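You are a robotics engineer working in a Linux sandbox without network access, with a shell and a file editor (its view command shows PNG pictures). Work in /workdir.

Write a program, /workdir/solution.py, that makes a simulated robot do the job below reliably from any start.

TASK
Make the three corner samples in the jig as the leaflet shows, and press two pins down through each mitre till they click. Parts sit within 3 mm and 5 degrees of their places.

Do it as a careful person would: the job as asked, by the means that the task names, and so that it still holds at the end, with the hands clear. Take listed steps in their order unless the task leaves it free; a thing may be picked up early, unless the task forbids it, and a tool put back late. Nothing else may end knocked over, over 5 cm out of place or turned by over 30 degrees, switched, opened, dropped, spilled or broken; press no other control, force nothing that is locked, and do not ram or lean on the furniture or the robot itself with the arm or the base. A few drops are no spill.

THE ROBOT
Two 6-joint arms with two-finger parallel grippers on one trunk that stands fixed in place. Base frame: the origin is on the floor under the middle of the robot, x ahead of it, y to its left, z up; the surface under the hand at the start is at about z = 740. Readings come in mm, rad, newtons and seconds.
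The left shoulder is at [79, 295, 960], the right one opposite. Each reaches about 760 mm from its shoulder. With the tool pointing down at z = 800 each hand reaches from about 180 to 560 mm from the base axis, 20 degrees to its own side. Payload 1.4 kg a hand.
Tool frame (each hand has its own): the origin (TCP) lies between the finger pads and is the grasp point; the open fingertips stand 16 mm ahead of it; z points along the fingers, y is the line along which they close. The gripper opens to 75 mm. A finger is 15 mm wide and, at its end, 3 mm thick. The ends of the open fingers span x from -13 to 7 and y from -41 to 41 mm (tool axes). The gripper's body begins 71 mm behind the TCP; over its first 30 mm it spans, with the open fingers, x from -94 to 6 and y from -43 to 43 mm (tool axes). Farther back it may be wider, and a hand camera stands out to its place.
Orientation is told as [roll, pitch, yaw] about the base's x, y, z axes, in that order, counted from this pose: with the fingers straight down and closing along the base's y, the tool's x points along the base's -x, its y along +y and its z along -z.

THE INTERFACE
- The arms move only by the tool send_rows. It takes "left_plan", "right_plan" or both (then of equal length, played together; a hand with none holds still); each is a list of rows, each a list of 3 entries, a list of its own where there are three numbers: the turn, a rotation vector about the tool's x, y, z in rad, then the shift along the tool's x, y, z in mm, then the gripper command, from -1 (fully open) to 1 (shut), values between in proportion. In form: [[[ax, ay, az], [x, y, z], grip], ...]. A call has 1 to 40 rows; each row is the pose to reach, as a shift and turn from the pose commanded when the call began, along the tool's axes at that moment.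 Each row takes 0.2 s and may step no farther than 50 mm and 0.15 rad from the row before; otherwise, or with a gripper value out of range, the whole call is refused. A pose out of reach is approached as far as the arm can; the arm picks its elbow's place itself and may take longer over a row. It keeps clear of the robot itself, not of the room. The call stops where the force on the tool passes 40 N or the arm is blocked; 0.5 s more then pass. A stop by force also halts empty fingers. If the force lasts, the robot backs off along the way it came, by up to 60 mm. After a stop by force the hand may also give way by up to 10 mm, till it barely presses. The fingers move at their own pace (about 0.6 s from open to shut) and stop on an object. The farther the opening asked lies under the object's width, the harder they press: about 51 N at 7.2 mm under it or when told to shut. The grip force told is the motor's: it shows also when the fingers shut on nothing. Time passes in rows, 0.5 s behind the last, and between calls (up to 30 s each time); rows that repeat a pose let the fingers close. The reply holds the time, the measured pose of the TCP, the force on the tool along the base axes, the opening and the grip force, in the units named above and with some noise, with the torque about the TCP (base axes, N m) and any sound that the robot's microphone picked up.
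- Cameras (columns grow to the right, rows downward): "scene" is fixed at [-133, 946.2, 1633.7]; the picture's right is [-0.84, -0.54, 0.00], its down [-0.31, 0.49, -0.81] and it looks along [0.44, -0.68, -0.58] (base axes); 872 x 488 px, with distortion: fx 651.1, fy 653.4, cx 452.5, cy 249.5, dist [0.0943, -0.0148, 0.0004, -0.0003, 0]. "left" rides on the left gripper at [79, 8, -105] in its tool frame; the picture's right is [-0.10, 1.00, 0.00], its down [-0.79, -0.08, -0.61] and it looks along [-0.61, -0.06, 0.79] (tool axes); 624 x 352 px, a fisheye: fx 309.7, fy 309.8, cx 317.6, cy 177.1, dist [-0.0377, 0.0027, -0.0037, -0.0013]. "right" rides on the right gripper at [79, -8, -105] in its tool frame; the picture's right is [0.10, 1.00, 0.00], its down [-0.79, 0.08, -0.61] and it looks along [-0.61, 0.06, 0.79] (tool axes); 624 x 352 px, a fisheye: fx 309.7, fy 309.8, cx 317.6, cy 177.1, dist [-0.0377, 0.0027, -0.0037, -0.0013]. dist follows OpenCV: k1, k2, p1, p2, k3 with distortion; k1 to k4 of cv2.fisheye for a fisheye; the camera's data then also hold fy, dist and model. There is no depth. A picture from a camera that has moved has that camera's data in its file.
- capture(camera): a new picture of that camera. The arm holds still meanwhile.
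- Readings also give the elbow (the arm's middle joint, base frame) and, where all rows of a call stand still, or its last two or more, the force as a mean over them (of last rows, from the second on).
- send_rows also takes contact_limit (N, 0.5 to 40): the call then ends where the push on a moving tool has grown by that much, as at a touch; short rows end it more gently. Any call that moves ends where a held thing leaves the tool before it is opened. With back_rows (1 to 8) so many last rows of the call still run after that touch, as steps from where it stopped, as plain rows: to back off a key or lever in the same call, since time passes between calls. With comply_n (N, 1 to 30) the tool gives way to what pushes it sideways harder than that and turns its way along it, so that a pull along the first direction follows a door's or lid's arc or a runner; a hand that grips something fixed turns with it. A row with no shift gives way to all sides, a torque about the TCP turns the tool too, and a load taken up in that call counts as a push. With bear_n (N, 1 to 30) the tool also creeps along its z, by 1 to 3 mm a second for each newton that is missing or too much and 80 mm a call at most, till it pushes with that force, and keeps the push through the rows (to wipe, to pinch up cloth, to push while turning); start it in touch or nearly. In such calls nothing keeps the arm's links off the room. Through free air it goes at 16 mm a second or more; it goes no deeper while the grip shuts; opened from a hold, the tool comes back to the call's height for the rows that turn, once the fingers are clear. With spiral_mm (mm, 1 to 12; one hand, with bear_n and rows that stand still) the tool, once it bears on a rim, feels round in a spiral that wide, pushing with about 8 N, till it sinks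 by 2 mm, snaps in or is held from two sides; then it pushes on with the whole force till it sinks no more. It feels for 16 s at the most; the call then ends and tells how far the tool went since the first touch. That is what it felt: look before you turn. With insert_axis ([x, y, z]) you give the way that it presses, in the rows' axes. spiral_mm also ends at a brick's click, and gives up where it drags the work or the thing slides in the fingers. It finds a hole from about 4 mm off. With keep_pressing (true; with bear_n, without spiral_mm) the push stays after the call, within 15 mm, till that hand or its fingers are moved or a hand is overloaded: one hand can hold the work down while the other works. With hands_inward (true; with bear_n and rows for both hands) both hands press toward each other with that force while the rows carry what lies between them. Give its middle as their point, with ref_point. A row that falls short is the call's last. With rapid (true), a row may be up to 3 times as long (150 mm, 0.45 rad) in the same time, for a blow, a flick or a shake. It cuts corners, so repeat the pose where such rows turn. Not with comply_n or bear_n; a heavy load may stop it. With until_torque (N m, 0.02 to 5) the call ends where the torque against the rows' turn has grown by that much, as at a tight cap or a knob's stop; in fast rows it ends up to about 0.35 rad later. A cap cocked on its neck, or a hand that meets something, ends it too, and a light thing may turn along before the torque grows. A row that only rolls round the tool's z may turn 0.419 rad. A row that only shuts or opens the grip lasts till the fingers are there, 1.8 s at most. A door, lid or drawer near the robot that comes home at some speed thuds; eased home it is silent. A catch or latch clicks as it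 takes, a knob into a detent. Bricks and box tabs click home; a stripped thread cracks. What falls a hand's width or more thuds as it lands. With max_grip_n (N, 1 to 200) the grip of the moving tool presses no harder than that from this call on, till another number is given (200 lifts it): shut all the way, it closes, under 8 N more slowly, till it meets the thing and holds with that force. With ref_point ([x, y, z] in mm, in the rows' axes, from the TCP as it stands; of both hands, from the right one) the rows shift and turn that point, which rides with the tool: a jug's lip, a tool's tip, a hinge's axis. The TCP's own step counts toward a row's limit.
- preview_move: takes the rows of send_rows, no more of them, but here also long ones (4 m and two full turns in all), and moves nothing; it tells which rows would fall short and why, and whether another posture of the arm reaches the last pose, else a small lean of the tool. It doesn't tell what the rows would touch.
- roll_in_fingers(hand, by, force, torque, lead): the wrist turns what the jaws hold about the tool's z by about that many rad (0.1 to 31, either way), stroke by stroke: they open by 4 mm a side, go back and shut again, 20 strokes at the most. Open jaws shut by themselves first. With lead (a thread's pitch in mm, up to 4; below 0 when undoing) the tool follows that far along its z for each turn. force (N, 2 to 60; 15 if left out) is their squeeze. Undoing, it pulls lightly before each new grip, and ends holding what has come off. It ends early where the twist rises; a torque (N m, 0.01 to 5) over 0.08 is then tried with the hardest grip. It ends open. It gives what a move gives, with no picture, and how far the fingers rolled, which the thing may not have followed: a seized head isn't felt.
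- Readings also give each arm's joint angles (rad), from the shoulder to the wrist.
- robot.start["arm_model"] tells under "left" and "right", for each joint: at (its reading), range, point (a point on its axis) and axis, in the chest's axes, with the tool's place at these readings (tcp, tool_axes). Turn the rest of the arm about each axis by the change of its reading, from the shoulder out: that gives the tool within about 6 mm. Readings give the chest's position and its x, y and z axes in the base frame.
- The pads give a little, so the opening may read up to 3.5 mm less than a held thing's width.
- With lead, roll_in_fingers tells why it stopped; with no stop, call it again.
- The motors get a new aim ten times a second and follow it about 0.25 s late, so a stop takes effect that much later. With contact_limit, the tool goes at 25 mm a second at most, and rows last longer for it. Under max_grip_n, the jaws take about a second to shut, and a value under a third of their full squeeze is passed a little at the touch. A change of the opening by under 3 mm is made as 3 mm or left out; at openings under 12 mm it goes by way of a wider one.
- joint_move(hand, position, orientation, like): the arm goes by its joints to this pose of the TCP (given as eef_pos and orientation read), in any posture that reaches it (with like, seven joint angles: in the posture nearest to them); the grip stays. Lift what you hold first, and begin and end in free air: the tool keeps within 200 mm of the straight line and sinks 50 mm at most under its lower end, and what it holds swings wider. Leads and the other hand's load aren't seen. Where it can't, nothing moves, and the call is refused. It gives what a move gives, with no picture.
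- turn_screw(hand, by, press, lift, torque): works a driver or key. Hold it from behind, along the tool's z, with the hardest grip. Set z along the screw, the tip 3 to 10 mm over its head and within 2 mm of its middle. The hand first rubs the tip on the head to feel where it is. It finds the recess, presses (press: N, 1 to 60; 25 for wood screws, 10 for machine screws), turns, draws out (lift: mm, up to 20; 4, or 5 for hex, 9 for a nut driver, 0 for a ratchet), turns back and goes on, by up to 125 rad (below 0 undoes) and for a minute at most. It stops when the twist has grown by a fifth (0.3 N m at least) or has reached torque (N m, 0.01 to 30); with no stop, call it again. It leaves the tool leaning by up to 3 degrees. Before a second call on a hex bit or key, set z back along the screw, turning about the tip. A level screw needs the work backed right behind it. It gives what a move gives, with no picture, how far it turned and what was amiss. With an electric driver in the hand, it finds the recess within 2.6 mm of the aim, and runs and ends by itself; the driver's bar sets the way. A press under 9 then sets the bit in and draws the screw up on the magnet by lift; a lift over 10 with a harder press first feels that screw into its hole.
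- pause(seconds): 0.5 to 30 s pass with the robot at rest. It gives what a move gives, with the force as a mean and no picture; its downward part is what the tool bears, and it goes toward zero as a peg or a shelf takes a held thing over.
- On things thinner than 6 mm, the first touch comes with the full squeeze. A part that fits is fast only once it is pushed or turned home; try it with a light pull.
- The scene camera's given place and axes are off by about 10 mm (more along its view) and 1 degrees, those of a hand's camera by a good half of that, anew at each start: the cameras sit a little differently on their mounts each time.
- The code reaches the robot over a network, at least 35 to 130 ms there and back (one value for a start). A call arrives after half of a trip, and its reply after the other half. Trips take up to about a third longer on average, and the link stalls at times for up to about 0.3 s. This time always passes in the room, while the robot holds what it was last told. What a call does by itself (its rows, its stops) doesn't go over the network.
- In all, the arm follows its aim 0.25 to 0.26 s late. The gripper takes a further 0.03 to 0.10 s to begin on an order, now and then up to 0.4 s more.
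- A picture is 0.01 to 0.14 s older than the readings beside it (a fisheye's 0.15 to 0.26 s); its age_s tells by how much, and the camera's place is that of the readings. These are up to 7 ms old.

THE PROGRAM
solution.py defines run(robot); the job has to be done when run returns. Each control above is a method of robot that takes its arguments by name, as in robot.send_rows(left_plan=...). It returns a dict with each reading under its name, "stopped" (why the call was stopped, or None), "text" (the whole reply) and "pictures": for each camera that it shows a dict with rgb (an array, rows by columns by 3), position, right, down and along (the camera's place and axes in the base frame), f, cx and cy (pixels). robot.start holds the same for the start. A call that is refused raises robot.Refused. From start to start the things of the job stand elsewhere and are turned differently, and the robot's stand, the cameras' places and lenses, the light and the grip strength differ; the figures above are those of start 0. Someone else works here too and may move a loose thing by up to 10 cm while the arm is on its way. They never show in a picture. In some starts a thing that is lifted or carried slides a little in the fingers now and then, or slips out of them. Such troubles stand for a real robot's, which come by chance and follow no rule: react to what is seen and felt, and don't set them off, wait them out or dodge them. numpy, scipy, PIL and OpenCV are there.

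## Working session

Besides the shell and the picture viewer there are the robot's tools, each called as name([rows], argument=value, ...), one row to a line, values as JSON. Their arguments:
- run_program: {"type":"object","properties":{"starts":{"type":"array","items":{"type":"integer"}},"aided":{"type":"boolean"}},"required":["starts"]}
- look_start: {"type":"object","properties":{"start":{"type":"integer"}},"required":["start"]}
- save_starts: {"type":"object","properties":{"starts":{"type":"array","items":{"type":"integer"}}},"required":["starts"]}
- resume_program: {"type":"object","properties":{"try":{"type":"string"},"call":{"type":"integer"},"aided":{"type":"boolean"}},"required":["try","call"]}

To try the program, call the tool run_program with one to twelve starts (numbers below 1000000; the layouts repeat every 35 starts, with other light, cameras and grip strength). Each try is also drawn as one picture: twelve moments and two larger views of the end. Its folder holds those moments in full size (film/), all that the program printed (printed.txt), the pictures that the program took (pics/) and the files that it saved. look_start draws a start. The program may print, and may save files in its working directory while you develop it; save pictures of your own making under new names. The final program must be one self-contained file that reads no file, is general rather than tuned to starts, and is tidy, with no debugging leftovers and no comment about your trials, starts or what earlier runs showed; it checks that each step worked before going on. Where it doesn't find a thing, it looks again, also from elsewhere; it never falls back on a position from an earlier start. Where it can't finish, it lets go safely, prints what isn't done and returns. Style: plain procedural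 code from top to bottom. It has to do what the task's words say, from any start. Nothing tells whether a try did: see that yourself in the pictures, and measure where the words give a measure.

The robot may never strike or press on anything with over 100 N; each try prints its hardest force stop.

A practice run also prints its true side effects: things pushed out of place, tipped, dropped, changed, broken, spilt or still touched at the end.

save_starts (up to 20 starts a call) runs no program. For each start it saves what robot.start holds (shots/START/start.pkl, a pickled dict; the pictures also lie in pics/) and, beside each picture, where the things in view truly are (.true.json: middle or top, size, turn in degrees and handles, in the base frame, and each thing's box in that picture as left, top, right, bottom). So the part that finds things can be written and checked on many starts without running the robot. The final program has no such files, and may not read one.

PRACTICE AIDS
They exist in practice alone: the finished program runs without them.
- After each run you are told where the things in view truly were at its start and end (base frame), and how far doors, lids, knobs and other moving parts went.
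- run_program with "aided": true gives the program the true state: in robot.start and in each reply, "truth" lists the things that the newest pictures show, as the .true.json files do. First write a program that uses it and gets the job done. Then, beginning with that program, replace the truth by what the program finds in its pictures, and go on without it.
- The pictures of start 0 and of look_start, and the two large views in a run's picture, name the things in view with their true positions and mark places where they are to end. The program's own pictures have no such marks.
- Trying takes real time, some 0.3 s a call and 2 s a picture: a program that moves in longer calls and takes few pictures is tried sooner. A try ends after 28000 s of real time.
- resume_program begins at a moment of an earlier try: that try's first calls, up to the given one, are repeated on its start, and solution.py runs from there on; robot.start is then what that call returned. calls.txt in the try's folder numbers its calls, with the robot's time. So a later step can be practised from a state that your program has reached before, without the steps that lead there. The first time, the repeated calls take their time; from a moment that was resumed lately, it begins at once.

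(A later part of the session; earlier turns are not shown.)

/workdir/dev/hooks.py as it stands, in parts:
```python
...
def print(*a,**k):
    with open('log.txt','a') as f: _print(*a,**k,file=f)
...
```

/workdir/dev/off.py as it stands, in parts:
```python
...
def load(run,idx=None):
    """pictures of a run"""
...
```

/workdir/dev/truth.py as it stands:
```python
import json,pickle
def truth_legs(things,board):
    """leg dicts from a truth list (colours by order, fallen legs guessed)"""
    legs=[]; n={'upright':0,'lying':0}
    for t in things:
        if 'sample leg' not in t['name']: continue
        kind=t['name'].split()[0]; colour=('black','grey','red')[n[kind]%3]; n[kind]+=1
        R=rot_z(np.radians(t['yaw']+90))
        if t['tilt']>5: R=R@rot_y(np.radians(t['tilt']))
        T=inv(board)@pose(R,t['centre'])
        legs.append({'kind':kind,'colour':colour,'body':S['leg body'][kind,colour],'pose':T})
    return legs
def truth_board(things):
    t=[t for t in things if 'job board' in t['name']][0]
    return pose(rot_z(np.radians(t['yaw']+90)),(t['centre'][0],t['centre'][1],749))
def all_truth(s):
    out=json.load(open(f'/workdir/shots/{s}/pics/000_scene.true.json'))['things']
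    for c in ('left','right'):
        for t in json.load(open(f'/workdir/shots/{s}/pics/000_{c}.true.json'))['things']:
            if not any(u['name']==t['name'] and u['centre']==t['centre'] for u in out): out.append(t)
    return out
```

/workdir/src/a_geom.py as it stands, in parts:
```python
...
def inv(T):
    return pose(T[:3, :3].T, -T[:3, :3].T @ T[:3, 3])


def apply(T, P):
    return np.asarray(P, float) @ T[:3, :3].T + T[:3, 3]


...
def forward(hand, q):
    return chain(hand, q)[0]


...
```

```bash
cd /workdir && python pl.py 033 | cut -c1-260; ls exp; cat exp/e16.py | head -50
```

```text
033_start175
pin red 0 right [0.6  0.46 0.57] t 441 /a1 d-4.3 s1:13. p16:6.9 | p12:1.6 T
pin grey 0 left [0.5  -0.22 -0.36] t 510 /a2 d-0.0 /a3 d-0.0 /a4 d-1.0 /a5 d0.2 /a10 d0.2 /a2 d0.2 /a15 d-6.1 s23:9.8 p12:7.2 | p12:1.3 T
pin black 0 left [0.4  -0.04 -0.12] t 896 /a1 d-0.7 /a2 d-0.4 /a1 d-0.2 /a5 d-5.1 s23:15.8 /a6 d-0.5 /a3 d-7.1 s2:9.9 p12:6.9 | p12:1.5 T
pin red 1 right [0.6  0.39 0.56] t 1134 /a1 d-6.3 s6:11.4 p12:7.1 | p12:2.4 T
pin grey 1 left [0.5  -0.3  -0.38] t 1207 /a6 d-6.5 s3:10.9 p16:7.1 | p12:2.2 T
pin black 1 left [0.4  -0.13 -0.14] t 1301 /a3 d-4.8 s11:11.2 p12:6.7 | p8:3.0 T
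033_start176
pin red 0 right [0.4  0.18 0.33] t 549 /a7 d-4.6 s5:10. p12:6.8 | p12:1.2 T
pin black 0 left [0.5  -0.35 -0.4] t 631 /a5 d-7.7 s4:10.1 p12:7.2 | p12:1.8 T
pin red 1 right [0.4  0.09 0.31] t 718 /a2 d0. /a2 d-6.3 s6:10.6 p12:7.1 | p12:1.6 T
pin black 1 left [0.6  -0.42 -0.41] t 814 /a4 d-5.6 s1:13.2 p16:7.0 | p12:2.4 T
033_start178
pin red 0 right [0.5  0.18 0.1] t 561 /a1 d-6.7 s3:10.6 p16:6.0 | p8:3.1 T
pin grey 0 right [0.6  0.35 0.32] t 629 /a1 d-6.1 s9:10.3 p28:8.4 STOP right stopped in ro p32:9.3 | p8:2.4 T
pin black 0 left [0.7  -0.44 -0.52] t 723 / STOP left None left handa15 d-20. p4:4.2 | p8:0.5 F p8:0.5 F p4:0.4 F p12:0.5 F
pin red 1 right [0.5  0.09 0.08] t 947 /a3 d0.3 /a4 d-7.0 s2:12.0 p12:6.2 | p12:2.6 T
pin grey 1 right [0.6  0.27 0.3] t 1064 /a6 d-3.3 s11:12.0 p12:7.3 | p12:2.5 T
pin black 1 left [0.8  -0.5  -0.53] t 1169 /a4 d-6.6 s6:11.3 p24:8.8 STOP left stopped in row p28:9.8 | p24:0.6 STOP left stopped in row p28:0.2 F p24:0.8 STOP left stopped in row p28:3.1 F p4:-5.4 F p4:-2.5 F
033_start179
pin red 0 right [0.8  0.35 0.5] t 1355
pin black 0 left [0.5  -0.3  -0.11] t 1409 /a1 d-4.9 s23:16.9 /a2 d-0.7 /a5 d-0.1 /a1 d-0.1 /a9 d-0.1 /a5 d-5.1 s1:12.7 p16:6.5 | p8:3.1 T
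pin red 1 right [0.7  0.28 0.49] t 1658
pin black 1 left [0.5  -0.09 -0.13] t 1698 /a3 d-6.2 s3:10.7 p12:6.7 | p8:2.7 T
033_start181
pin red 0 right [0.6  0.25 0.41] t 500 /a3 d-5.4 s3:11.6 p16:6.5 | p8:1.3 T
pin grey 0 left [0.6  -0.27 -0.43] t 588 /a5 d-6.4 s3:12.4 p12:6.2 | p8:1.8 T
pin black 0 left [0.5  -0.13 -0.22] t 682 /a4 d-6.7 s23:16.0 /a1 d-6.9 s15:10.6 p20:7.2 | p8:3.2 T
pin red 1 right [0.6  0.18 0.39] t 827 /a5 d0.2 /a4 d-2.0 s6:10.1 p12:7.3 | p8:2.9 T
pin grey 1 left [0.7  -0.34 -0.44] t 959 /a3 d0.0 /a1 d0.0 /a2 d-4.3 s23:15.6 /a3 d-0.2 /a3 d-0.0 /a1 d0.0 /a1 d-6.4 s23:15.7 /a1 d-4.7 s4:11.9 p16:4.9 | p8:2.6 T
pin black 1 left [0.5  -0.2  -0.24] t 1267 /a15 d-19.8 p4:6.9 | p12:0.5 F p12:0.4 F p12:0.2 F p16:0.5 F
033_start183
pin red 0 right [0.6  0.4  0.54] t 701 /a12 d-0.5 /a14 d-1.0 /a11 d-0.6 /a15 d-0.4 /a15 d-1.6 s1:9.1 p28:7.4 | p8:0.4 F p8:0.5 F p8:0.4 F p8:0.5 F
pin grey 0 left [0.4  -0.21 -0.36] t 1328 /a6 d-7.2 s2:13.0 p12:7.4 | p12:1.6 T
pin black 0 left [0.3  -0.03 -0.12] t 1420 /a1 d-4.0 s23:17.0 /a5 d-5.2 s14:10.9 p20:5.3 | p12:1.4 T
pin red 1 right [0.6  0.34 0.52] t 1568 /a15 d-5.4 s17:20.7 /a15 d-2.1 s3:22.9 / STOP right None right haa1 d-0.3 /a3 d-0.4 /a1 d-0.0 /a1 d-0.0 /a2 d-6.6 s2:12.7 p16:4.8 | p8:2.3 T
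pin grey 1 left [0.5  -0.29 -0.38] t 1998 /a3 d-7.1 s2:11.5 p16:6.6 | p12:1.8 T
pin black 1 left [0.3  -0.13 -0.14] t 2092 /a4 d-5.2 s4:12.9 p20:5.9 | p8:2.8 T
033_start184
pin red 0 right [0.4  0.19 0.33] t 514 /a2 d-5.4 s6:11.0 p28:7.4 | p8:1.9 T
pin grey 0 right [0.6  0.35 0.25] t 604 /a4 d-4.5 s2:13.0 p16:6.8 | p8:3.9 T
pin black 0 left [0.5  -0.29 -0.36] t 692 /a2 d0.1 /a4 d-4.7 s2:10.7 p20:7.3 | p12:1.6 T
pin red 1 right [0.4  0.09 0.31] t 815 /a11 d-7.3 s3:12.4 p12:7.1 | p8:3.3 T
pin grey 1 right [0.6  0.27 0.24] t 940 /a2 d0.2 /a2 d-5.6 s5:11.0 p16:6.6 | p32:1.1 F p12:1.6 T
pin black 1 left [0.5  -0.36 -0.37] t 1088 /a5 d-6.4 s2:12.7 p16:7.3 | p12:2.0 T
033_start186
pin red 0 right [0.6  0.17 0.33] t 612 / STOP right stopped in roa8 d-4.3 s0:7.0 p4:6.1 | p12:0.4 F p8:0.4 F p4:-0.1 F p12:0.3 F
pin grey 0 left [0.7  -0.37 -0.52] t 752 /a7 d0.5 /a8 d0.3 /a13 d-0.2 /a11 d-0.3 /a10 d-0.2 /a11 d0.3 /a15 d0.2 /a6 d-5.4 s1:11.8 p20:7.4 | p20:0.4 F p20:0.4 F p16:0.5 F p8:1.9 T
pin black 0 left [0.6  -0.24 -0.32] t 1341 /a2 d0.1 /a3 d0.2 /a4 d-6.8 s2:11.6 p16:7.4 | p8:3.2 T
pin red 1 right [0.6  0.08 0.32] t 1474 /a1 d-0.0 /a1 d-5.6 s5:11.8 p12:7.2 | p12:1.0 T
pin grey 1 left [0.7  -0.43 -0.53] t 1565 /a3 d0.5 /a15 d0.4 /a10 d0.3 /a8 d-0.1 /a15 d-0.0 /a15 d0.1 /a8 d0.0 /a8 d-4.9 s1:13.1 p28:7.9 STOP left stopped in row p32:8.2 | p24:0.8 STOP left stopped in row p28:1.4 F p24:1.0 STOP left stopped in row p28:1.3 F p2
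pin black 1 left [0.6  -0.31 -0.33] t 2264 /a1 d-6.1 s22:13.3 p16:6.9 | p8:3.7 T
033_start188
pin red 0 right [0.5  0.15 0.08] t 717 /a3 d-5.3 s6:12.2 p16:7.3 | p8:4.1 T
pin grey 0 right [0.6  0.34 0.31] t 799 /a2 d2.0 /a7 d-7.1 s23:15.7 /a5 d-0.9 /a2 d-0.4 /a4 d-5.1 s4:13.1 p32:7.6 | p20:1.8 T
pin black 0 right [0.7  0.21 0.51] t 1057 /a7 d-4.4 s11:10.7 p28:8.2 STOP right stopped in ro p32:8.6 | p24:1.4 STOP right stopped in ro p28:1.5 F p24:1.5 STOP right stopped in ro p28:1.7 F p24:1.4 STOP right stopped in ro p28:1.6 F p28:1.2 STOP right stopped 
pin red 1 right [0.5  0.05 0.06] t 1280 /a1 d-4.1 s5:10.7 p16:7.4 | p8:2.9 T
pin grey 1 right [0.6  0.25 0.29] t 1347 /a3 d-6.4 s8:10.7 p28:7.3 | p12:2.3 T
pin black 1 right [0.7  0.13 0.5] t 1427 /a15 d-3.1 s3:21.9 /a3 d-2.6 s3:21.4 STOP right stopped in ro PIN LOST stops so far: 5
033_start190
pin grey 0 left [0.3  -0.55 -0.32] t 1177 /a15 d-0.9 /a15 d-0.4 /a15 d-0.6 /a15 d-0.2 /a15 d0.0 /a15 d0.9 /a15 d0.3 /a15 d-0.3 /a15 d0.3 /a15 d0.3 /a15 d0.0 /a15 d-1.4 s3:23.6 /a15 d-17.3 p4:7.4 | p4:0.3 F p4:0.3 F p4:0.2 F p4:0.4 F
pin black 0 left [0.1  -0.09 -0.06] t 2718 /a15 d-5.2 s0:7.5 p4:5.5 | p4:0.4 F p4:0. F p4:0.0 F p4:0.2 F
pin grey 1 right [0.3  0.49 0.4] t 2926 /a6 d-2.1 s3:10.4 p16:6.3 | p12:1.7 T
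pin black 1 left [0.1  -0.48 -0.08] t 3032 /a15 d-0.8 /a15 d-0.4 /a15 d-0.5 /a15 d-8.0 s0:7.0 p4:6.4 | p24:0.5 F p4:0.5 F p12:0.5 F p20:0.5 F
033_start191
pin red 0 right [0.7  0.33 0.49] t 656 /a2 d-0.1 /a3 d0.0 /a3 d-6.9 s2:12.5 p16:6.9 | p8:3.1 T
pin grey 0 left [0.6  -0.16 -0.33] t 787 /a6 d0.3 /a3 d0.4 / STOP left stopped in rowa15 d-12.9 s0:8.6 p4:7.4 | p12:0.5 F p12:0.5 F p12:0.4 F p12:0.5 F
pin black 0 left [0.5  -0.3  -0.11] t 1068 /a5 d-0.4 /a7 d-5.6 s23:17.1 /a2 d0.1 /a2 d-0.2 /a8 d-0.8 /a5 d0.5 /a9 d-4.7 s23:17.1 /a6 d-0.2 /a1 d0.0 /a9 d0.2 /a3 d-4.8 s2:13.0 p16:7.1 | p12:2.1 T
pin red 1 right [0.7  0.27 0.47] t 1634 /a4 d-0.0 /a5 d-6.8 s9:9.9 p28:8.8 STOP right stopped in ro p32:9.3 | p24:1.1 STOP right stopped in ro p28:2.2 F p4:-1.2 F p4:-1.2 F p24:1.0 STOP right stopped in ro p28:5.3 F
pin grey 1 left [0.6  -0.24 -0.35] t 1872 / STOP left stopped in rowa6 d-6.7 s0:6.8 p4:6.8 | p20:0.5 F p16:0.5 F p20:0.5 F p28:0.8 STOP left stopped in row p32:5.5 F
pin black 1 left [0.5  -0.08 -0.13] t 2046 /a1 d-5.4 s3:11.8 p24:7.3 | p12:1.5 T
033_start193
pin grey 0 left [0.7  -0.31 -0.45] t 467 / /a5 d-0.3 /a1 d0.0 /a3 d-5.3 s23:16.0 /a6 d-0.4 / /a9 d-0.2 /a8 d-0.1 /a5 d0.2 /a6 d-4.3 s12:10.4 p12:6.9 | p20:0.6 T
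pin black 0 left [0.6  -0.15 -0.23] t 915 /a3 d0.1 /a2 d-6.7 s3:24.6 /a15 d-8.4 STOP left stopped in row s1:-3.0 p4:3.0 | p4:0.5 F p8:0.5 F p4:0.3 F p8:0.5 F
pin grey 1 left [0.7  -0.37 -0.46] t 1162 /a2 d0.2 /a3 d0.2 /a1 d-6.0 s2:10.5 p12:7.1 | p8:2.4 T
pin black 1 left [0.6  -0.23 -0.24] t 1272 /a2 d-5.5 s4:11.7 p12:7.4 | p16:1.0 T
e1.py
e10.py
e11.py
e12.py
e13.py
e14.py
e15.py
e16.py
e17.py
e2.py
e3.py
e4.py
e5.py
e6.py
e7.py
e8.py
e9.py
full.py
def run(robot):
    start_dev(robot); begin(robot)
    rng=np.random.default_rng(0)
    for hand in HANDS:
        arm=S[hand]; jump(hand,parked(hand))
        for k,(q1,q2) in enumerate(((0.1,1.8),(0.5,1.35),(0.72,0.95))):
            q=np.array([-0.1,q1,q2,np.pi-q1-q2-0.1-0.15*k,1.57,0]); DEV['tag']='go'; follow(hand,between(hand,arm['q'],q,30)); DEV['tag']='big%d'%k
            for n in range(30):
                d=rng.choice([-1,1],6)*rng.uniform(0.015,0.05,6); d=np.where(np.abs(arm['q']+d-q)>0.06,-d,d)
                follow(hand,between(hand,arm['q'],arm['q']+d,10))
        jump(hand,parked(hand))
    save_sends()
```

```bash
cd /workdir && grep -h -B2 -A1 "STOP" runs/033_start186/log.txt runs/033_start191/log.txt runs/033_start178/log.txt runs/033_start183/log.txt | grep -v "push\|pressed\|^--" | cut -c1-420 | head -50
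```

```text
    hole 91 [-0.07 -0.05] 0.20 [-0.15 -0.4 ]
    hole 92 [ 0.09 -0.05] 0.23 [-0.07 -0.44]
  STOP right stopped in row 1 (right hand): the held thing left the tool; the commanded pose is now the measured one stopped in row 1 (right hand): the held thing left the tool; the commanded pose is now the measured one [ 55.81 -83.46 153.53]
    hole 93 [-0.12  0.07] 0.23 [-0.17 -0.38]
  STOP left stopped in row 7 (left hand): the arm was blocked (hand on something outside); the commanded pose is now the measured one stops so far: 1 | stopped in row 7 (left hand): the arm was blocked (hand on something outside); the commanded pose is now the measured one [ 58.14  35.39 126.45]
  STOP left stopped in row 7 (left hand): the arm was blocked (hand on something outside); the commanded pose is now the measured one stops so far: 2 | stopped in row 7 (left hand): the arm was blocked (hand on something outside); the commanded pose is now the measured one [ 52.54  40.05 127.01]
  STOP left stopped in row 7 (left hand): the arm was blocked (hand on something outside); the commanded pose is now the measured one stops so far: 3 | stopped in row 7 (left hand): the arm was blocked (hand on something outside); the commanded pose is now the measured one [ 52.55  39.32 126.74]
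  STOP left stopped in row 7 (left hand): the arm was blocked (hand on something outside); the commanded pose is now the measured one stops so far: 4 | stopped in row 7 (left hand): the arm was blocked (hand on something outside); the commanded pose is now the measured one [ 52.3   39.76 126.56]
  STOP left stopped in row 7 (left hand): the arm was blocked (hand on something outside); the commanded pose is now the measured one stops so far: 5 | stopped in row 7 (left hand): the arm was blocked (hand on something outside); the commanded pose is now the measured one [ 52.64  39.99 126.68]
  gap 17.3 [-1.  -1.4  0.1 -5.4  2.7  1.9]
  grasp 61 0.50 58 [-0.3  0.1 -1.1 -0.5  0.3 -2.5]
  STOP right stopped in row 15 (right hand): the held thing left the tool; the commanded pose is now the measured one stopped in row 15 (right hand): the held thing left the tool; the commanded pose is now the measured one [-139.94  -85.41   60.32]
  LOST 0.0 stopped in row 15 (right hand): the held thing left the tool; the commanded pose is now the measured one
    hole 163 [ 0.1  -0.03] 0.26 [ 0.84 -0.48]
    hole 164 [0.06 0.01] 0.23 [ 0.89 -0.47]
  STOP left stopped in row 1 (left hand): the held thing left the tool; the commanded pose is now the measured one stopped in row 1 (left hand): the held thing left the tool; the commanded pose is now the measured one [ 58.52  44.35 129.93]
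    hole 165 [-0.83 -0.04] 0.22 [ 0.18 -0.5 ]
  STOP right stopped in row 7 (right hand): the arm was blocked (hand on something outside); the commanded pose is now the measured one stops so far: 1 | stopped in row 7 (right hand): the arm was blocked (hand on something outside); the commanded pose is now the measured one [ 55.74 -92.72 126.96]
  STOP right stopped in row 7 (right hand): the arm was blocked (hand on something outside); the commanded pose is now the measured one stops so far: 2 | stopped in row 7 (right hand): the arm was blocked (hand on something outside); the commanded pose is now the measured one [ 54.94 -93.3  131.81]
  STOP right stopped in row 7 (right hand): the arm was blocked (hand on something outside); the commanded pose is now the measured one stops so far: 3 | stopped in row 7 (right hand): the arm was blocked (hand on something outside); the commanded pose is now the measured one [ 53.63 -93.35 130.4 ]
    hole 442 [ 0.43 -0.34] 0.23 [ 0.37 -0.28]
    hole 443 [ 0.27 -0.09] 0.21 [ 0.6  -0.36]
  STOP left stopped in row 1 (left hand): the held thing left the tool; the commanded pose is now the measured one heard: thud | stops so far: 3 | stopped in row 1 (left hand): the held thing left the tool; the commanded pose is now the measured one [ 60.5   36.58 152.2 ]
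    hole 444 [-0.02 -0.09] 0.23 [ 0.58 -0.44]
  STOP left stopped in row 6 (left hand): the arm was blocked (hand on something outside); the commanded pose is now the measured one stops so far: 4 | stopped in row 6 (left hand): the arm was blocked (hand on something outside); the commanded pose is now the measured one [ 59.74  34.79 128.45]
  STOP right stopped in row 6 (right hand): the arm was blocked (hand on something outside); the commanded pose is now the measured one stops so far: 1 | stopped in row 6 (right hand): the arm was blocked (hand on something outside); the commanded pose is now the measured one [ 57.58  44.11 128.05]
    hole 147 [ 1.88 -1.88] 0.00 [ 0.53 -0.42]
    hole 148 [0.17 0.1 ] 0.26 [ 0.67 -0.33]
  STOP left None left hand out of reach, approached as far as the arm can: row 1 (row 1: the arm is stretched; short by 10.0 mm and 0.017 rad) | stops so far: 1 [ 71.06 163.9  178.19]
    hole 149 [-1.13 -1.47] 0.03 [ 0.67 -0.33]
  STOP left stopped in row 7 (left hand): the arm was blocked (hand on something outside); the commanded pose is now the measured one stops so far: 2 | stopped in row 7 (left hand): the arm was blocked (hand on something outside); the commanded pose is now the measured one [ 55.29 162.07 127.89]
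  STOP left stopped in row 7 (left hand): the arm was blocked (hand on something outside); the commanded pose is now the measured one stops so far: 3 | stopped in row 7 (left hand): the arm was blocked (hand on something outside); the commanded pose is now the measured one [ 45.66 168.56 127.42]
  STOP left stopped in row 7 (left hand): the arm was blocked (hand on something outside); the commanded pose is now the measured one stops so far: 4 | stopped in row 7 (left hand): the arm was blocked (hand on something outside); the commanded pose is now the measured one [ 56.42 165.43 132.2 ]
  gap 17.2 [-0.2 -0.5 -0.7 -1.2 -1.1  0.2]
  grasp 55 0.41 70 [-1.2 -0.   0.8  3.6 -7.  -1.7]
  STOP left stopped in row 17 (left hand): the held thing left the tool; the commanded pose is now the measured one stopped in row 17 (left hand): the held thing left the tool; the commanded pose is now the measured one [-47.67 170.7  210.44]
  LOST 0.0 stopped in row 17 (left hand): the held thing left the tool; the commanded pose is now the measured one
  rests 85 0.49 76 [ 1.7  0.1  1.  -1.5  0.5 -5.3]
lying grey t 607 left n1 c6.1 w18 skew0.0 from [-134.  -51.   56.] [ 0.75 -0.43 -0.5 ] to [ 60.   6. 118.] [ 0.   -0.5  -0.87] seat0.4
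  STOP left None left hand out of reach, approached as far as the arm can: row 28 (row 28: the arm would meet the robot's body; short by 13.0 mm and 0.017 rad) [-166.96  -34.34  113.37]
  leg 86 0.49 44 [-1.   0.2 -0.2 -4.1 -2.3 12.9]
    tip 390 [-6.54 -1.26] 15
    hole 391 [ 0.75 -0.17] 0.27 [ 0.67 -0.32]
  STOP right None right hand out of reach, approached as far as the arm can: row 1 (row 1: the arm can't take that pose from this posture; short by 11.0 mm and 0.035 rad) [ 56.69 -90.63 153.57]
    hole 392 [-0.05  0.08] 0.25 [ 0.63 -0.25]
```

```bash
cd /workdir && cat t58.py t59.py t61.py t20.py dev/off.py L
```

```text
exec(open("dev/off.py").read()); build_models()
def setup(run):
    s=int(run.split('start')[1]); th=all_truth(s%35); S.update(seeking=False,jig=EYE,pins=list(PIN_PLACES),board=truth_board(th))
    poses=pickle.load(open(f'runs/{run}/found.pkl','rb'))
    S['legs']=[{'kind':k,'colour':c,'body':S['leg body'][k,c],'pose':None} for k in LEG_AXES for c in LEG_COLOURS]
    for l,T in zip(S['legs'],poses): l['pose']=T
    for h in HANDS: S[h]={'seen':[],'holds':None,'stand':S['board']}
def show(m): return 'NONE' if m is None else '%s%d/%.1f%s'%(m['hand'][0],m['moves'],m['cost'],'S' if m['from']['cost'] else '')
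if __name__=='__main__':
  for run in sys.argv[1:]:
    setup(run)
    for leg in S['legs']:
        if leg['pose'] is None: print('not found'); continue
        t=time.time(); m=plan_move(leg); print(run,leg['kind'],leg['colour'],show(m),'%.0fs'%(time.time()-t),*([leg['pose'][:3].round(2).tolist()] if m is None else []))
        leg['pose']=seat(leg)
exec(open("t58.py").read().split("if __name__")[0])
from collections import Counter
def why(world,place,hand,T,width):
    way=[joints_for(hand,shift(s)@T) for s in place['way']]; q=joints_for(hand,T); b=joints_for(hand,T@BACK_OFF)
    if q is None: return 'reach',0
    if b is None: return 'back',0
    if any(o is None for o in way): return 'way',0
    if arm_clearance(world,hand,q)<0: return 'arm',0
    op=width+place['spread']; poses=[(T@shift((0,0,-k)),op) for k in (0,15,30,45)]+[(T,width)]+[(shift(s)@T,width) for s in place['way']]
    f=min(clearance(world,hand_solids(t,g)[:2]) for t,g in poses); h=min(clearance(world,hand_solids(t,g)[2:]) for t,g in poses)
    return ('finger',f) if f<1 else ('housing',h) if h<1 else ('ok',min(f,h))
for run,i in (('021_start72',2),('021_start72',5),('021_start77',5),('021_start101',1),('021_start101',3)):
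    setup(run); leg=S['legs'][i]
    for l in S['legs'][:i]: l['pose']=seat(l)
    G=S['grasps'][leg['kind']]; world=obstacles(leg); print(run,leg['kind'],leg['colour'],leg['pose'][:3].round(2).tolist())
    for place in start_places(leg,True):
        c=rough_costs(place,G); ok=np.nonzero(np.isfinite(c))[0]; res=[]
        for j in ok[np.argsort(c[ok])][:150]:
            k,g=divmod(j,len(G['cost'])); res.append(why(world,place,HANDS[k],tools_at(place,G['pose'][g]),G['width'][g]))
        if len(ok): print('  %.1f'%place['cost'],len(ok),dict(Counter(r[0] for r in res)),{n:round(max(r[1] for r in res if r[0]==n),1) for n in ('finger','housing') if any(r[0]==n for r in res)})
exec(open("t58.py").read().split("if __name__")[0])
for s in map(int,sys.argv[1:]):
    th=all_truth(s); S.update(seeking=False,jig=EYE,pins=list(PIN_PLACES),board=truth_board(th))
    S['legs']=[{'kind':k,'colour':c,'body':S['leg body'][k,c]} for k in LEG_AXES for c in LEG_COLOURS]
    for l in S['legs']: l['pose']=seat(l)
    for h in HANDS: S[h]={'seen':[],'holds':None,'stand':S['board']}
    S['holes']={(c,k):np.array([JIG_X,STATION_Y[c]+y,SAMPLE_TOP]) for k,y in enumerate(HOLES_Y) for c in LEG_COLOURS}
    fl=sorted(S['holes'],key=lambda n:-S['holes'][n][1]); t=time.time()
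    print(s,S['board'][:2,3],[p and '%s %.1f %.1f %.1f'%(p[0][0],*p[1:]) for p in [plan_pin(fl.index(n),n) for n in S['holes']]],'%.0fs'%(time.time()-t))
import sys,time
exec(open("dev/off.py").read())
exec(open('dev/truth.py').read())
np.set_printoptions(precision=1,suppress=True,linewidth=200)
build_models()
for s in map(int,sys.argv[1:]):
    th=all_truth(s); S.update(seeking=False,jig=EYE,pins=list(PIN_PLACES),board=truth_board(th)); S['legs']=truth_legs(th,S['board'])
    for h in HANDS: S[h]={'seen':[],'holds':None,'stand':S['board']}
    out=[]
    for kind in ('upright','lying'):
        for leg in sorted([l for l in S['legs'] if l['kind']==kind],key=lambda l:LEG_COLOURS.index(l['colour'])):
            t=time.time(); m=plan_move(leg); t=time.time()-t
            if m is None: out.append('NONE(%.0fs)'%t)
            else:
                out.append('%s%d/%.1f%s%s(%.0fs)'%(m['hand'][0],m['moves'],m['cost'],'S' if m['from']['cost'] else '',' t%.0f'%np.degrees(m['to']['tilt']) if 'tilt' in m['to'] else '',t))
            leg['pose']=seat(leg)
    print(s,S['board'][:2,3],' '.join(out),flush=True)
import os
os.environ['OMP_NUM_THREADS']=os.environ['OPENBLAS_NUM_THREADS']='1'
import glob,sys,time,pickle,json
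exec(compile(''.join(open(f).read() for f in sorted(glob.glob('/workdir/src/*.py'))),'src','exec')); exec(open('/workdir/dev/truth.py').read())
np.set_printoptions(precision=2,suppress=True,linewidth=200); cv2.setNumThreads(1)
class Fake:
    def __init__(s,n): s.start=pickle.load(open(f'/workdir/shots/{n}/start.pkl','rb'))
def load(run,idx=None):
    """pictures of a run"""
    if 'board body' not in S: build_models()
    S.update(jig=EYE,pins=list(PIN_PLACES)); pics=[]
    for f in sorted(glob.glob(f'/workdir/runs/{run}/c[0-9]*.pkl')):
        if idx is not None and int(f[-7:-4]) not in idx: continue
        d=pickle.load(open(f,'rb')); p=prepared(d['pic']); p['own']=seen_from(d['mount'],hand_items(EYE,d['gap'])); p['tag']=d['tag']; p['n']=int(f[-7:-4]); p['d']=d
        if d['holds']: p['own']+=seen_from(d['mount'],[(S['leg body'][d['holds']],d['grasp'])])
        pics.append(p); S['board']=d['board']
    S['legs']=[{'kind':k,'colour':c,'body':S['leg body'][k,c],'pose':None} for k in LEG_AXES for c in LEG_COLOURS]
    return pics
def layout_truth(s):
    th=all_truth(s%35); return truth_legs(th,truth_board(th)),[t for t in th if 'sample leg' in t['name']]
def draw(p,items,scale=1,colour=(0,255,0)):
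    im=cv2.resize((255*(p['rgb'][:,:,::-1]/255.)**0.75).astype(np.uint8),None,fx=scale,fy=scale,interpolation=cv2.INTER_CUBIC)
    its=seen_from(p['pose'],items)
    for b,T in its:
        P=apply(T,b['points']); ok=cast(its+p['own'],unit(P))[0]>norm(P)-0.7
        for u,v in (project(p,P[ok])+0.5)*scale-0.5: cv2.circle(im,(int(round(u)),int(round(v))),0,colour,-1)
    return im
def run_truth(run):
    th=pickle.load(open(f'/workdir/runs/{run}/truth.pkl','rb')); return truth_legs(th,truth_board(th)),[t for t in th if 'sample leg' in t['name']]
DEV=dict(n=0); note=lambda *a,**k: None
def extra(): return ''
def mm(x): return np.round(x*[1,1,1,1e3,1e3,1e3],1)
#!/bin/bash
# L [run prefix] : log of a run (default: the last)
d=$(ls -d /workdir/runs/${1}* | tail -1); cat $d/log.txt; tail -n 12 $d/printed.txt
```

```bash
cd /workdir && grep -c "left the tool" runs/02[1-9]*/log.txt runs/03*/log.txt | grep -v ":0"; grep -B9 -A6 "left the tool" runs/033_start186/log.txt | cut -c1-170 | head -24; grep -B7 -A4 "heard: thud" runs/033_start191/log.txt | cut -c1-170| tail -14; ls runs/033_start186 | grep -v "^c[0-9]"; cat runs/033_start186/printed.txt | tail -5
```

```text
runs/022_start108/log.txt:4
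runs/027_start143/log.txt:1
runs/027_start152/log.txt:5
runs/027_start154/log.txt:2
runs/033_start183/log.txt:2
runs/033_start186/log.txt:1
runs/033_start188/log.txt:1
runs/033_start190/log.txt:2
runs/033_start191/log.txt:4
  tip [-12.34 128.71 105.46] [ -0.48 128.64 123.66] | true [0 0 0] y0 t0 
  open | true [0 0 0] y0 t0 
  sits 85 [0.61 0.1  0.23 0.21 0.28 0.19] [1 0 0 0 0 0] [  0.3  -0.1  -0.2   1.1 -28.1   1. ] | true [0 0 0] y0 t0 
pin ('red', 0) ('right', array([0.6 , 0.17, 0.33])) t 612 
  take 4 gap 2.4 [ 1.58 -0.24 12.34]
    tip 89 [1.36 1.09] 60
    hole 90 [-0.1  -0.42] 0.25 [-0.09 -0.36]
    hole 91 [-0.07 -0.05] 0.20 [-0.15 -0.4 ]
    hole 92 [ 0.09 -0.05] 0.23 [-0.07 -0.44]
  STOP right stopped in row 1 (right hand): the held thing left the tool; the commanded pose is now the measured one stopped in row 1 (right hand): the held thing left th
    hole 93 [-0.12  0.07] 0.23 [-0.17 -0.38]
    hole 94 [ 0.06 -0.04] 0.20 [-0.13 -0.42]
    hole 95 [-0.05 -0.05] 0.21 [-0.17 -0.46]
    hole 96 [-0.06  0.08] 0.20 [-0.21 -0.39]
    hole 97 [-0.03 -0.16] 0.24 [-0.24 -0.53]
    hole 98 [ 0.12 -0.06] 0.20 [-0.14 -0.58]
   push 28 [-1.76  0.93  5.37] [-3.2 -1.7  1.3] 0.0 |  stops so far: 3 | stopped in row 7 (right hand): the arm was blocked (hand on something outside); the commanded pos
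   pressed 437 False 5.365756426772691 | 
pin ('grey', 1) ('left', array([ 0.6 , -0.24, -0.35])) t 1872 
  take 3 gap 2.5 [ 3.27 -1.04 10.96]
    tip 441 [-0.47  3.22] 39
    hole 442 [ 0.43 -0.34] 0.23 [ 0.37 -0.28]
    hole 443 [ 0.27 -0.09] 0.21 [ 0.6  -0.36]
  STOP left stopped in row 1 (left hand): the held thing left the tool; the commanded pose is now the measured one heard: thud | stops so far: 3 | stopped in row 1 (left 
    hole 444 [-0.02 -0.09] 0.23 [ 0.58 -0.44]
    hole 445 [-0.    0.15] 0.16 [ 0.58 -0.32]
    hole 446 [ 0.05 -0.13] 0.18 [ 0.62 -0.43]
   aimed 6 448 [ 0.2  -0.18] [0. 0. 0.] | 
S.pkl
calls.txt
film
film.png
log.txt
pics
printed.txt
sends.pkl
solution.py
seated [1, 1, 1, 1, 1, 1] pinned 4 t 2355 pics 555 cpu 132 real 3861
```

```bash
cd /workdir && for r in 022_start108 027_start143 027_start152 027_start154 033_start183 033_start188 033_start190 033_start191; do echo == $r; grep -n -B2 "STOP.*left the tool" runs/$r/log.txt | cut -c1-60,200-330; done; cat > t81.py <<'E'
import pickle,sys,numpy as np
np.set_printoptions(precision=1,suppress=True,linewidth=200)
exec(open("dev/off.py").read())
run,a,b=sys.argv[1],int(sys.argv[2]),int(sys.argv[3])
for s in pickle.load(open(f'runs/{run}/sends.pkl','rb')):
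    if a<=s[7]<=b: print(s[0][0],s[1],s[2],s[7],'dq',(s[6]-s[4])*1e3,'lag',(s[5]-s[6])*1e3,forward(s[0],s[6])[:3,3],s[9])
for p in load(run,range(a,b+1)):
    print(p['n'],p['d']['gap'],p['tool'][:3,3],[(np.round(t['centre']),t['tilt']) for t in p['d']['truth'] if 'pin' in t['name'] and 'corner' in t['name']][:6])
E
python t81.py 033_start186 90 94
```

```text
== 022_start108
41-  gap 29.0 [-0.2  0.4  0.3  1.8  0.2 -1.9]
42-  grasp 36 0.40 109 [ 0.3 -0.5  0.2 -1.1 14.7  3.7]
43:  STOP right stopped in row 7 (right hand): the held thin is now the measured one [-60.63 130.55 124.99]
--
239-  gap 29.4 [ 4.1  2.2 -1.5 -4.5 12.4  3.7]
240-  grasp 157 0.63 111 [  0.3   0.    0.7  -8.6 -24.   15.
241:  STOP left stopped in row 26 (left hand): the held thin is now the measured one [ 14.25 174.91 133.47]
== 027_start143
221-   pressed 185 False 0.8446534602357474 | 
222-pin ('black', 0) ('left', array([ 0.7 , -0.43, -0.51])) 
223:  STOP right stopped in row 19 (right hand): the held thg left the tool; the commanded pose is now the measured one [-103.33 -228.76  243.75]
== 027_start152
342-  gap 29.0 [ 0.8 -0.6  0.7 -7.6 -1.6 -1. ]
343-  grasp 172 0.53 76 [-0.3 -0.2  0.6  2.2  2.5 12.8]
344:  STOP left stopped in row 10 (left hand): the held thincommanded pose is now the measured one [-103.91  -19.1   180.48]
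--
358-  gap 17.2 [-0.2 -1.1 -0.6  2.5  6.6 -3. ]
359-  grasp 184 0.68 46 [ 0.2  0.2  0.5 -6.3 20.   5.8]
360:  STOP left stopped in row 7 (left hand): the held things now the measured one [-90.78 196.83 133.68]
--
625-  lean | true [-1  3  6] y0 t17 
626-  free 21.8 | true [-1 -1  5] y0 t33 
627:  STOP left stopped in row 2 (left hand): the held things now the measured one [ 52.34 163.28 116.79]
== 027_start154
192-  leg 115 0.38 137 [-0.2  0.1  0.1 -1.  -2.1 -1.6]
193-  gap 28.9 [-1.3 -0.7  0.9 -5.7 -4.3  0.1]
194:  STOP left stopped in row 4 (left hand): the held things now the measured one [-107.39 -151.44   39.73]
== 033_start183
74-  gap 17.2 [-0.2 -0.5 -0.7 -1.2 -1.1  0.2]
75-  grasp 55 0.41 70 [-1.2 -0.   0.8  3.6 -7.  -1.7]
76:  STOP left stopped in row 17 (left hand): the held thingis now the measured one [-47.67 170.7  210.44]
== 033_start188
440-   sink 2 [ 0.29 -1.08 21.52] [-0.3 -0.4  2.3] | [-2.4 -
441-   sink 3 [ 1.13 -0.09 21.48] [1.9 1.1 2.2] | [-1.4  0. 
442:  STOP right stopped in row 17 (right hand): the held thl; the commanded pose is now the measured one [-94.48  52.21  72.2 ]
== 033_start190
46-  slid? 0.30 0.30
47-  grasp 48 0.30 107 [ -0.2  -0.2   1.4   1.4   1.3 -13.4]
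48:  STOP right stopped in row 40 (right hand): the held thise is now the measured one [-114.01   55.61   82.99]
== 033_start191
80-  gap 17.3 [-1.  -1.4  0.1 -5.4  2.7  1.9]
81-  grasp 61 0.50 58 [-0.3  0.1 -1.1 -0.5  0.3 -2.5]
82:  STOP right stopped in row 15 (right hand): the held thise is now the measured one [-139.94  -85.41   60.32]
--
212-    hole 163 [ 0.1  -0.03] 0.26 [ 0.84 -0.48]
213-    hole 164 [0.06 0.01] 0.23 [ 0.89 -0.47]
214:  STOP left stopped in row 1 (left hand): the held things now the measured one [ 58.52  44.35 129.93]
--
448-    hole 442 [ 0.43 -0.34] 0.23 [ 0.37 -0.28]
449-    hole 443 [ 0.27 -0.09] 0.21 [ 0.6  -0.36]
450:  STOP left stopped in row 1 (left hand): the held thingt the tool; the commanded pose is now the measured one [ 60.5   36.58 152.2 ]
r settle 1 90 dq [  0.    21.95   2.6  -12.91   0.    11.19] lag [ 0.   18.64 -4.6  -3.64  0.    8.85] [ 586.77 -115.58  901.13] [-2.9 -1.5 -1. ]
r settle 1 90 dq [0.   0.   0.76 2.19 0.   0.  ] lag [ 0.   -2.   -2.76 13.11  0.    0.  ] [ 586.13 -115.8   900.63] [-2.  -0.9  0. ]
r ease 1 90 dq [ 0.   -1.62  1.04 -1.32 -1.16 -0.28] lag [ 0.   -0.38 -3.04  1.32  1.16  0.28] [ 586.19 -115.58  901.27] [ 2.2  1.  -0.4]
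r settle 1 91 dq [ 0.    0.15 -0.77  1.83  0.   -4.47] lag [ 0.   -2.15 -1.23 -1.83  0.   -6.73] [ 586.04 -115.84  901.27] [-0.8  0.3  0.4]
r settle 1 91 dq [ 0.    0.    0.67 -3.33  0.    5.98] lag [ 0.   -2.   -2.67  3.33  0.    5.22] [ 586.5  -115.41  901.39] [ 0.4 -0.1  0.2]
r ease 1 91 dq [ 0.    0.    0.    0.    0.   -0.14] lag [ 0.   -2.   -2.    0.    0.    0.14] [ 586.5  -115.41  901.39] [ 1.5 -0.4  0.3]
r settle 1 92 dq [ 0.    0.34 -1.31  2.13  0.   -4.71] lag [0. 0. 0. 0. 0. 0.] [ 586.41 -115.67  901.44] [-1.5 -0.3  0. ]
r settle 1 92 dq [ 0.    0.   -0.03  0.03  0.33  3.62] lag [ 0.   -2.   -1.97 -0.03 -0.33  7.58] [ 586.38 -115.57  901.45] [-1.1 -0.4  1.1]
r settle 1 92 dq [ 0.    0.   -0.08  0.04  0.7  -4.06] lag [ 0.   -2.   -1.92 -0.04 -0.7  -7.14] [ 586.48 -115.84  901.47] [-1.2 -0.8  0.5]
r settle 1 92 dq [ 0.    0.   -0.96  0.67  0.    4.5 ] lag [ 0.   -2.   -1.04 -0.67  0.    6.83] [ 586.51 -115.62  901.75] [-1.   0.1 -0.8]
r settle 1 92 dq [ 0.    3.18  0.02 -0.21  0.    0.  ] lag [ 0.   17.83 -2.02  0.21  0.    0.  ] [ 586.37 -115.67  900.05] [-2.9 -0.6  0.1]
r settle 1 92 dq [ 0.   -0.67  0.72 -0.55  0.    5.81] lag [ 0.   -1.33 -2.72  0.55  0.    5.39] [ 586.27 -115.43  900.22] [0.4 0.2 1.2]
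r ease 1 92 dq [ 0.    0.   -0.02  0.    0.   -0.22] lag [ 0.   -2.   -1.98  0.    0.    0.22] [ 586.28 -115.44  900.23] [-0.6  0.4  0.2]
r settle 1 93 dq [ 0.    0.   -0.07  0.    0.   -6.2 ] lag [ 0.   -2.   -1.93  0.    0.   -5.  ] [ 586.38 -115.7   900.24] [-0.7  0.2 -0.4]
r settle 1 93 dq [0.   0.   0.   0.   0.   4.71] lag [ 0.   -2.   -2.    0.    0.    6.49] [ 586.32 -115.5   900.25] [-1.  -0.7  0.1]
r settle 1 93 dq [ 0.    0.   -0.77  0.01  1.34 -4.43] lag [ 0.   -2.   -1.23 -0.01 -1.34 -6.77] [ 586.63 -115.83  900.51] [-1.6 -0.1 -0.6]
r settle 1 93 dq [ 0.    0.   -0.01  0.    0.    4.58] lag [ 0.   -2.   -1.99  0.    0.   10.05] [ 586.57 -115.64  900.52] [-1.5 -0.1  0.2]
r settle 1 93 dq [ 0.    0.   -0.16  0.    0.    0.  ] lag [ 0.   -2.   -1.84  0.    0.   11.2 ] [ 586.61 -115.63  900.58] [-1.1 -0.5 -1.1]
r settle 1 93 dq [ 0.    0.   -0.02  0.    0.    4.45] lag [ 0.   -2.   -1.98  0.    0.    9.15] [ 586.55 -115.44  900.59] [-1.7  0.1 -0.2]
r ease 1 93 dq [ 0.   0.  -0.1  0.   0.   0. ] lag [ 0.  -2.  -1.9  0.   0.   0. ] [ 586.58 -115.43  900.63] [-2.4 -0.8 -0.8]
r settle 1 94 dq [ 0.    0.   -0.09  0.    0.36 -4.57] lag [ 0.   -2.   -1.91  0.   -0.36 -6.72] [ 586.68 -115.67  900.65] [-0.4  0.7 -0.5]
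r settle 1 94 dq [ 0.    0.   -0.1   0.    0.    5.38] lag [ 0.   -2.   -1.9   0.    0.    5.82] [ 586.63 -115.44  900.69] [ 1.1  0.2 -0.9]
r settle 1 94 dq [ 0.    0.    0.    0.    0.   -5.49] lag [ 0.   -2.   -2.    0.    0.   -5.71] [ 586.7  -115.67  900.69] [-1.6 -0.9  0.5]
r settle 1 94 dq [0.   0.   0.22 0.   0.   4.43] lag [ 0.   -2.   -2.22  0.    0.    6.77] [ 586.59 -115.5   900.61] [ 0.7  0.1 -0.1]
r settle 1 94 dq [ 0.    0.   -0.22  0.    0.   -5.52] lag [ 0.   -2.   -1.78  0.    0.   -5.68] [ 586.72 -115.71  900.68] [-0.7 -0.9 -0.5]
r settle 1 94 dq [0.   0.   0.12 0.   0.   5.03] lag [ 0.   -2.   -2.12  0.    0.    6.17] [ 586.62 -115.51  900.65] [-0.2  0.4  0.1]
r ease 1 94 dq [ 0.    0.   -0.04  0.    0.    0.  ] lag [ 0.   -2.   -1.96  0.    0.    0.  ] [ 586.63 -115.51  900.66] [ 0.2 -0.4 -0.5]
90 2.4 [ 55.61 -84.16 164.71] [(array([470.,  68., 761.]), 3), (array([470.,  28., 761.]), 2), (array([470., -12., 761.]), 2), (array([470., -52., 761.]), 2), (array([ 591., -114.,  890.]), 3)]
91 2.4 [ 55.24 -83.68 152.74] [(array([470.,  68., 761.]), 3), (array([470.,  28., 761.]), 2), (array([470., -12., 761.]), 2), (array([470., -52., 761.]), 2), (array([ 592., -113.,  878.]), 2)]
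92 2.4 [ 56.23 -83.25 153.31] [(array([470.,  68., 761.]), 3), (array([470.,  28., 761.]), 2), (array([470., -12., 761.]), 2), (array([470., -52., 761.]), 2), (array([ 592., -113.,  878.]), 2)]
93 0.0 [ 56.05 -83.33 152.56] [(array([470.,  68., 761.]), 3), (array([470.,  28., 761.]), 2), (array([470., -12., 761.]), 2), (array([470., -52., 761.]), 2)]
94 0.0 [ 56.25 -83.21 152.9 ] [(array([470.,  68., 761.]), 3), (array([470.,  28., 761.]), 2), (array([470., -12., 761.]), 2), (array([470., -52., 761.]), 2)]
```

```bash
cd /workdir && cat dev/truth.py; cat > t82.py <<'E'
exec(open("dev/off.py").read())
for run in sys.argv[1:]:
    s=int(run.split('start')[1]); B=inv(truth_board(all_truth(s%35))); seen={}
    for f in sorted(glob.glob(f'runs/{run}/c[0-9]*.pkl'),key=lambda f:int(f.split('/c')[-1][:-4]))[60:]:
        d=pickle.load(open(f,'rb'))
        for t in d['truth'] or []:
            if t['name']=='corner pin' and t['tilt']>40:
                p=apply(B,t['centre']); k=tuple((p/4).round()); seen.setdefault(k,[p.round(),t['yaw'],t['tilt'],[]])[3].append(int(f.split('/c')[-1][:-4]))
    print(run)
    for v in seen.values(): print('  ',v[0],v[1],v[2],len(v[3]),v[3][:6])
E
python t82.py 033_start{178,181,183,186,188,190,191,193}
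```

```text
import json,pickle
def truth_legs(things,board):
    """leg dicts from a truth list (colours by order, fallen legs guessed)"""
    legs=[]; n={'upright':0,'lying':0}
    for t in things:
        if 'sample leg' not in t['name']: continue
        kind=t['name'].split()[0]; colour=('black','grey','red')[n[kind]%3]; n[kind]+=1
        R=rot_z(np.radians(t['yaw']+90))
        if t['tilt']>5: R=R@rot_y(np.radians(t['tilt']))
        T=inv(board)@pose(R,t['centre'])
        legs.append({'kind':kind,'colour':colour,'body':S['leg body'][kind,colour],'pose':T})
    return legs
def truth_board(things):
    t=[t for t in things if 'job board' in t['name']][0]
    return pose(rot_z(np.radians(t['yaw']+90)),(t['centre'][0],t['centre'][1],749))
def all_truth(s):
    out=json.load(open(f'/workdir/shots/{s}/pics/000_scene.true.json'))['things']
    for c in ('left','right'):
        for t in json.load(open(f'/workdir/shots/{s}/pics/000_{c}.true.json'))['things']:
            if not any(u['name']==t['name'] and u['centre']==t['centre'] for u in out): out.append(t)
    return out
033_start178
   [ 47. 178. 109.] -106.0 41 4 [156, 158, 159, 160]
   [ 50. 164.  57.] 10.0 88 4 [162, 163, 264, 266]
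   [ 51. 164.  56.] 19.0 86 131 [164, 165, 166, 167, 168, 169]
033_start181
   [130. 186.   1.] -158.0 87 21 [377, 378, 379, 380, 381, 382]
033_start183
   [ 97. -89.  13.] 67.0 87 16 [210, 211, 212, 213, 214, 215]
033_start186
033_start188
033_start190
   [158.  47.   1.] 108.0 90 1 [409]
   [ 71. 167. 126.] 89.0 54 2 [443, 444]
   [ 52. 172. 117.] -134.0 67 1 [445]
   [ 54. 171. 119.] -135.0 67 1 [446]
   [ 47. 169. 115.] -133.0 68 1 [447]
   [  7. 159.   7.] 13.0 56 63 [533, 534, 535, 536, 537, 538]
033_start191
   [153.  51.   1.] 91.0 87 214 [165, 166, 167, 168, 169, 170]
   [-24. 134.   1.] 57.0 87 65 [444, 445, 446, 447, 448, 449]
033_start193
   [-31. 165.   1.] 86.0 87 45 [254, 255, 256, 257, 258, 259]
```

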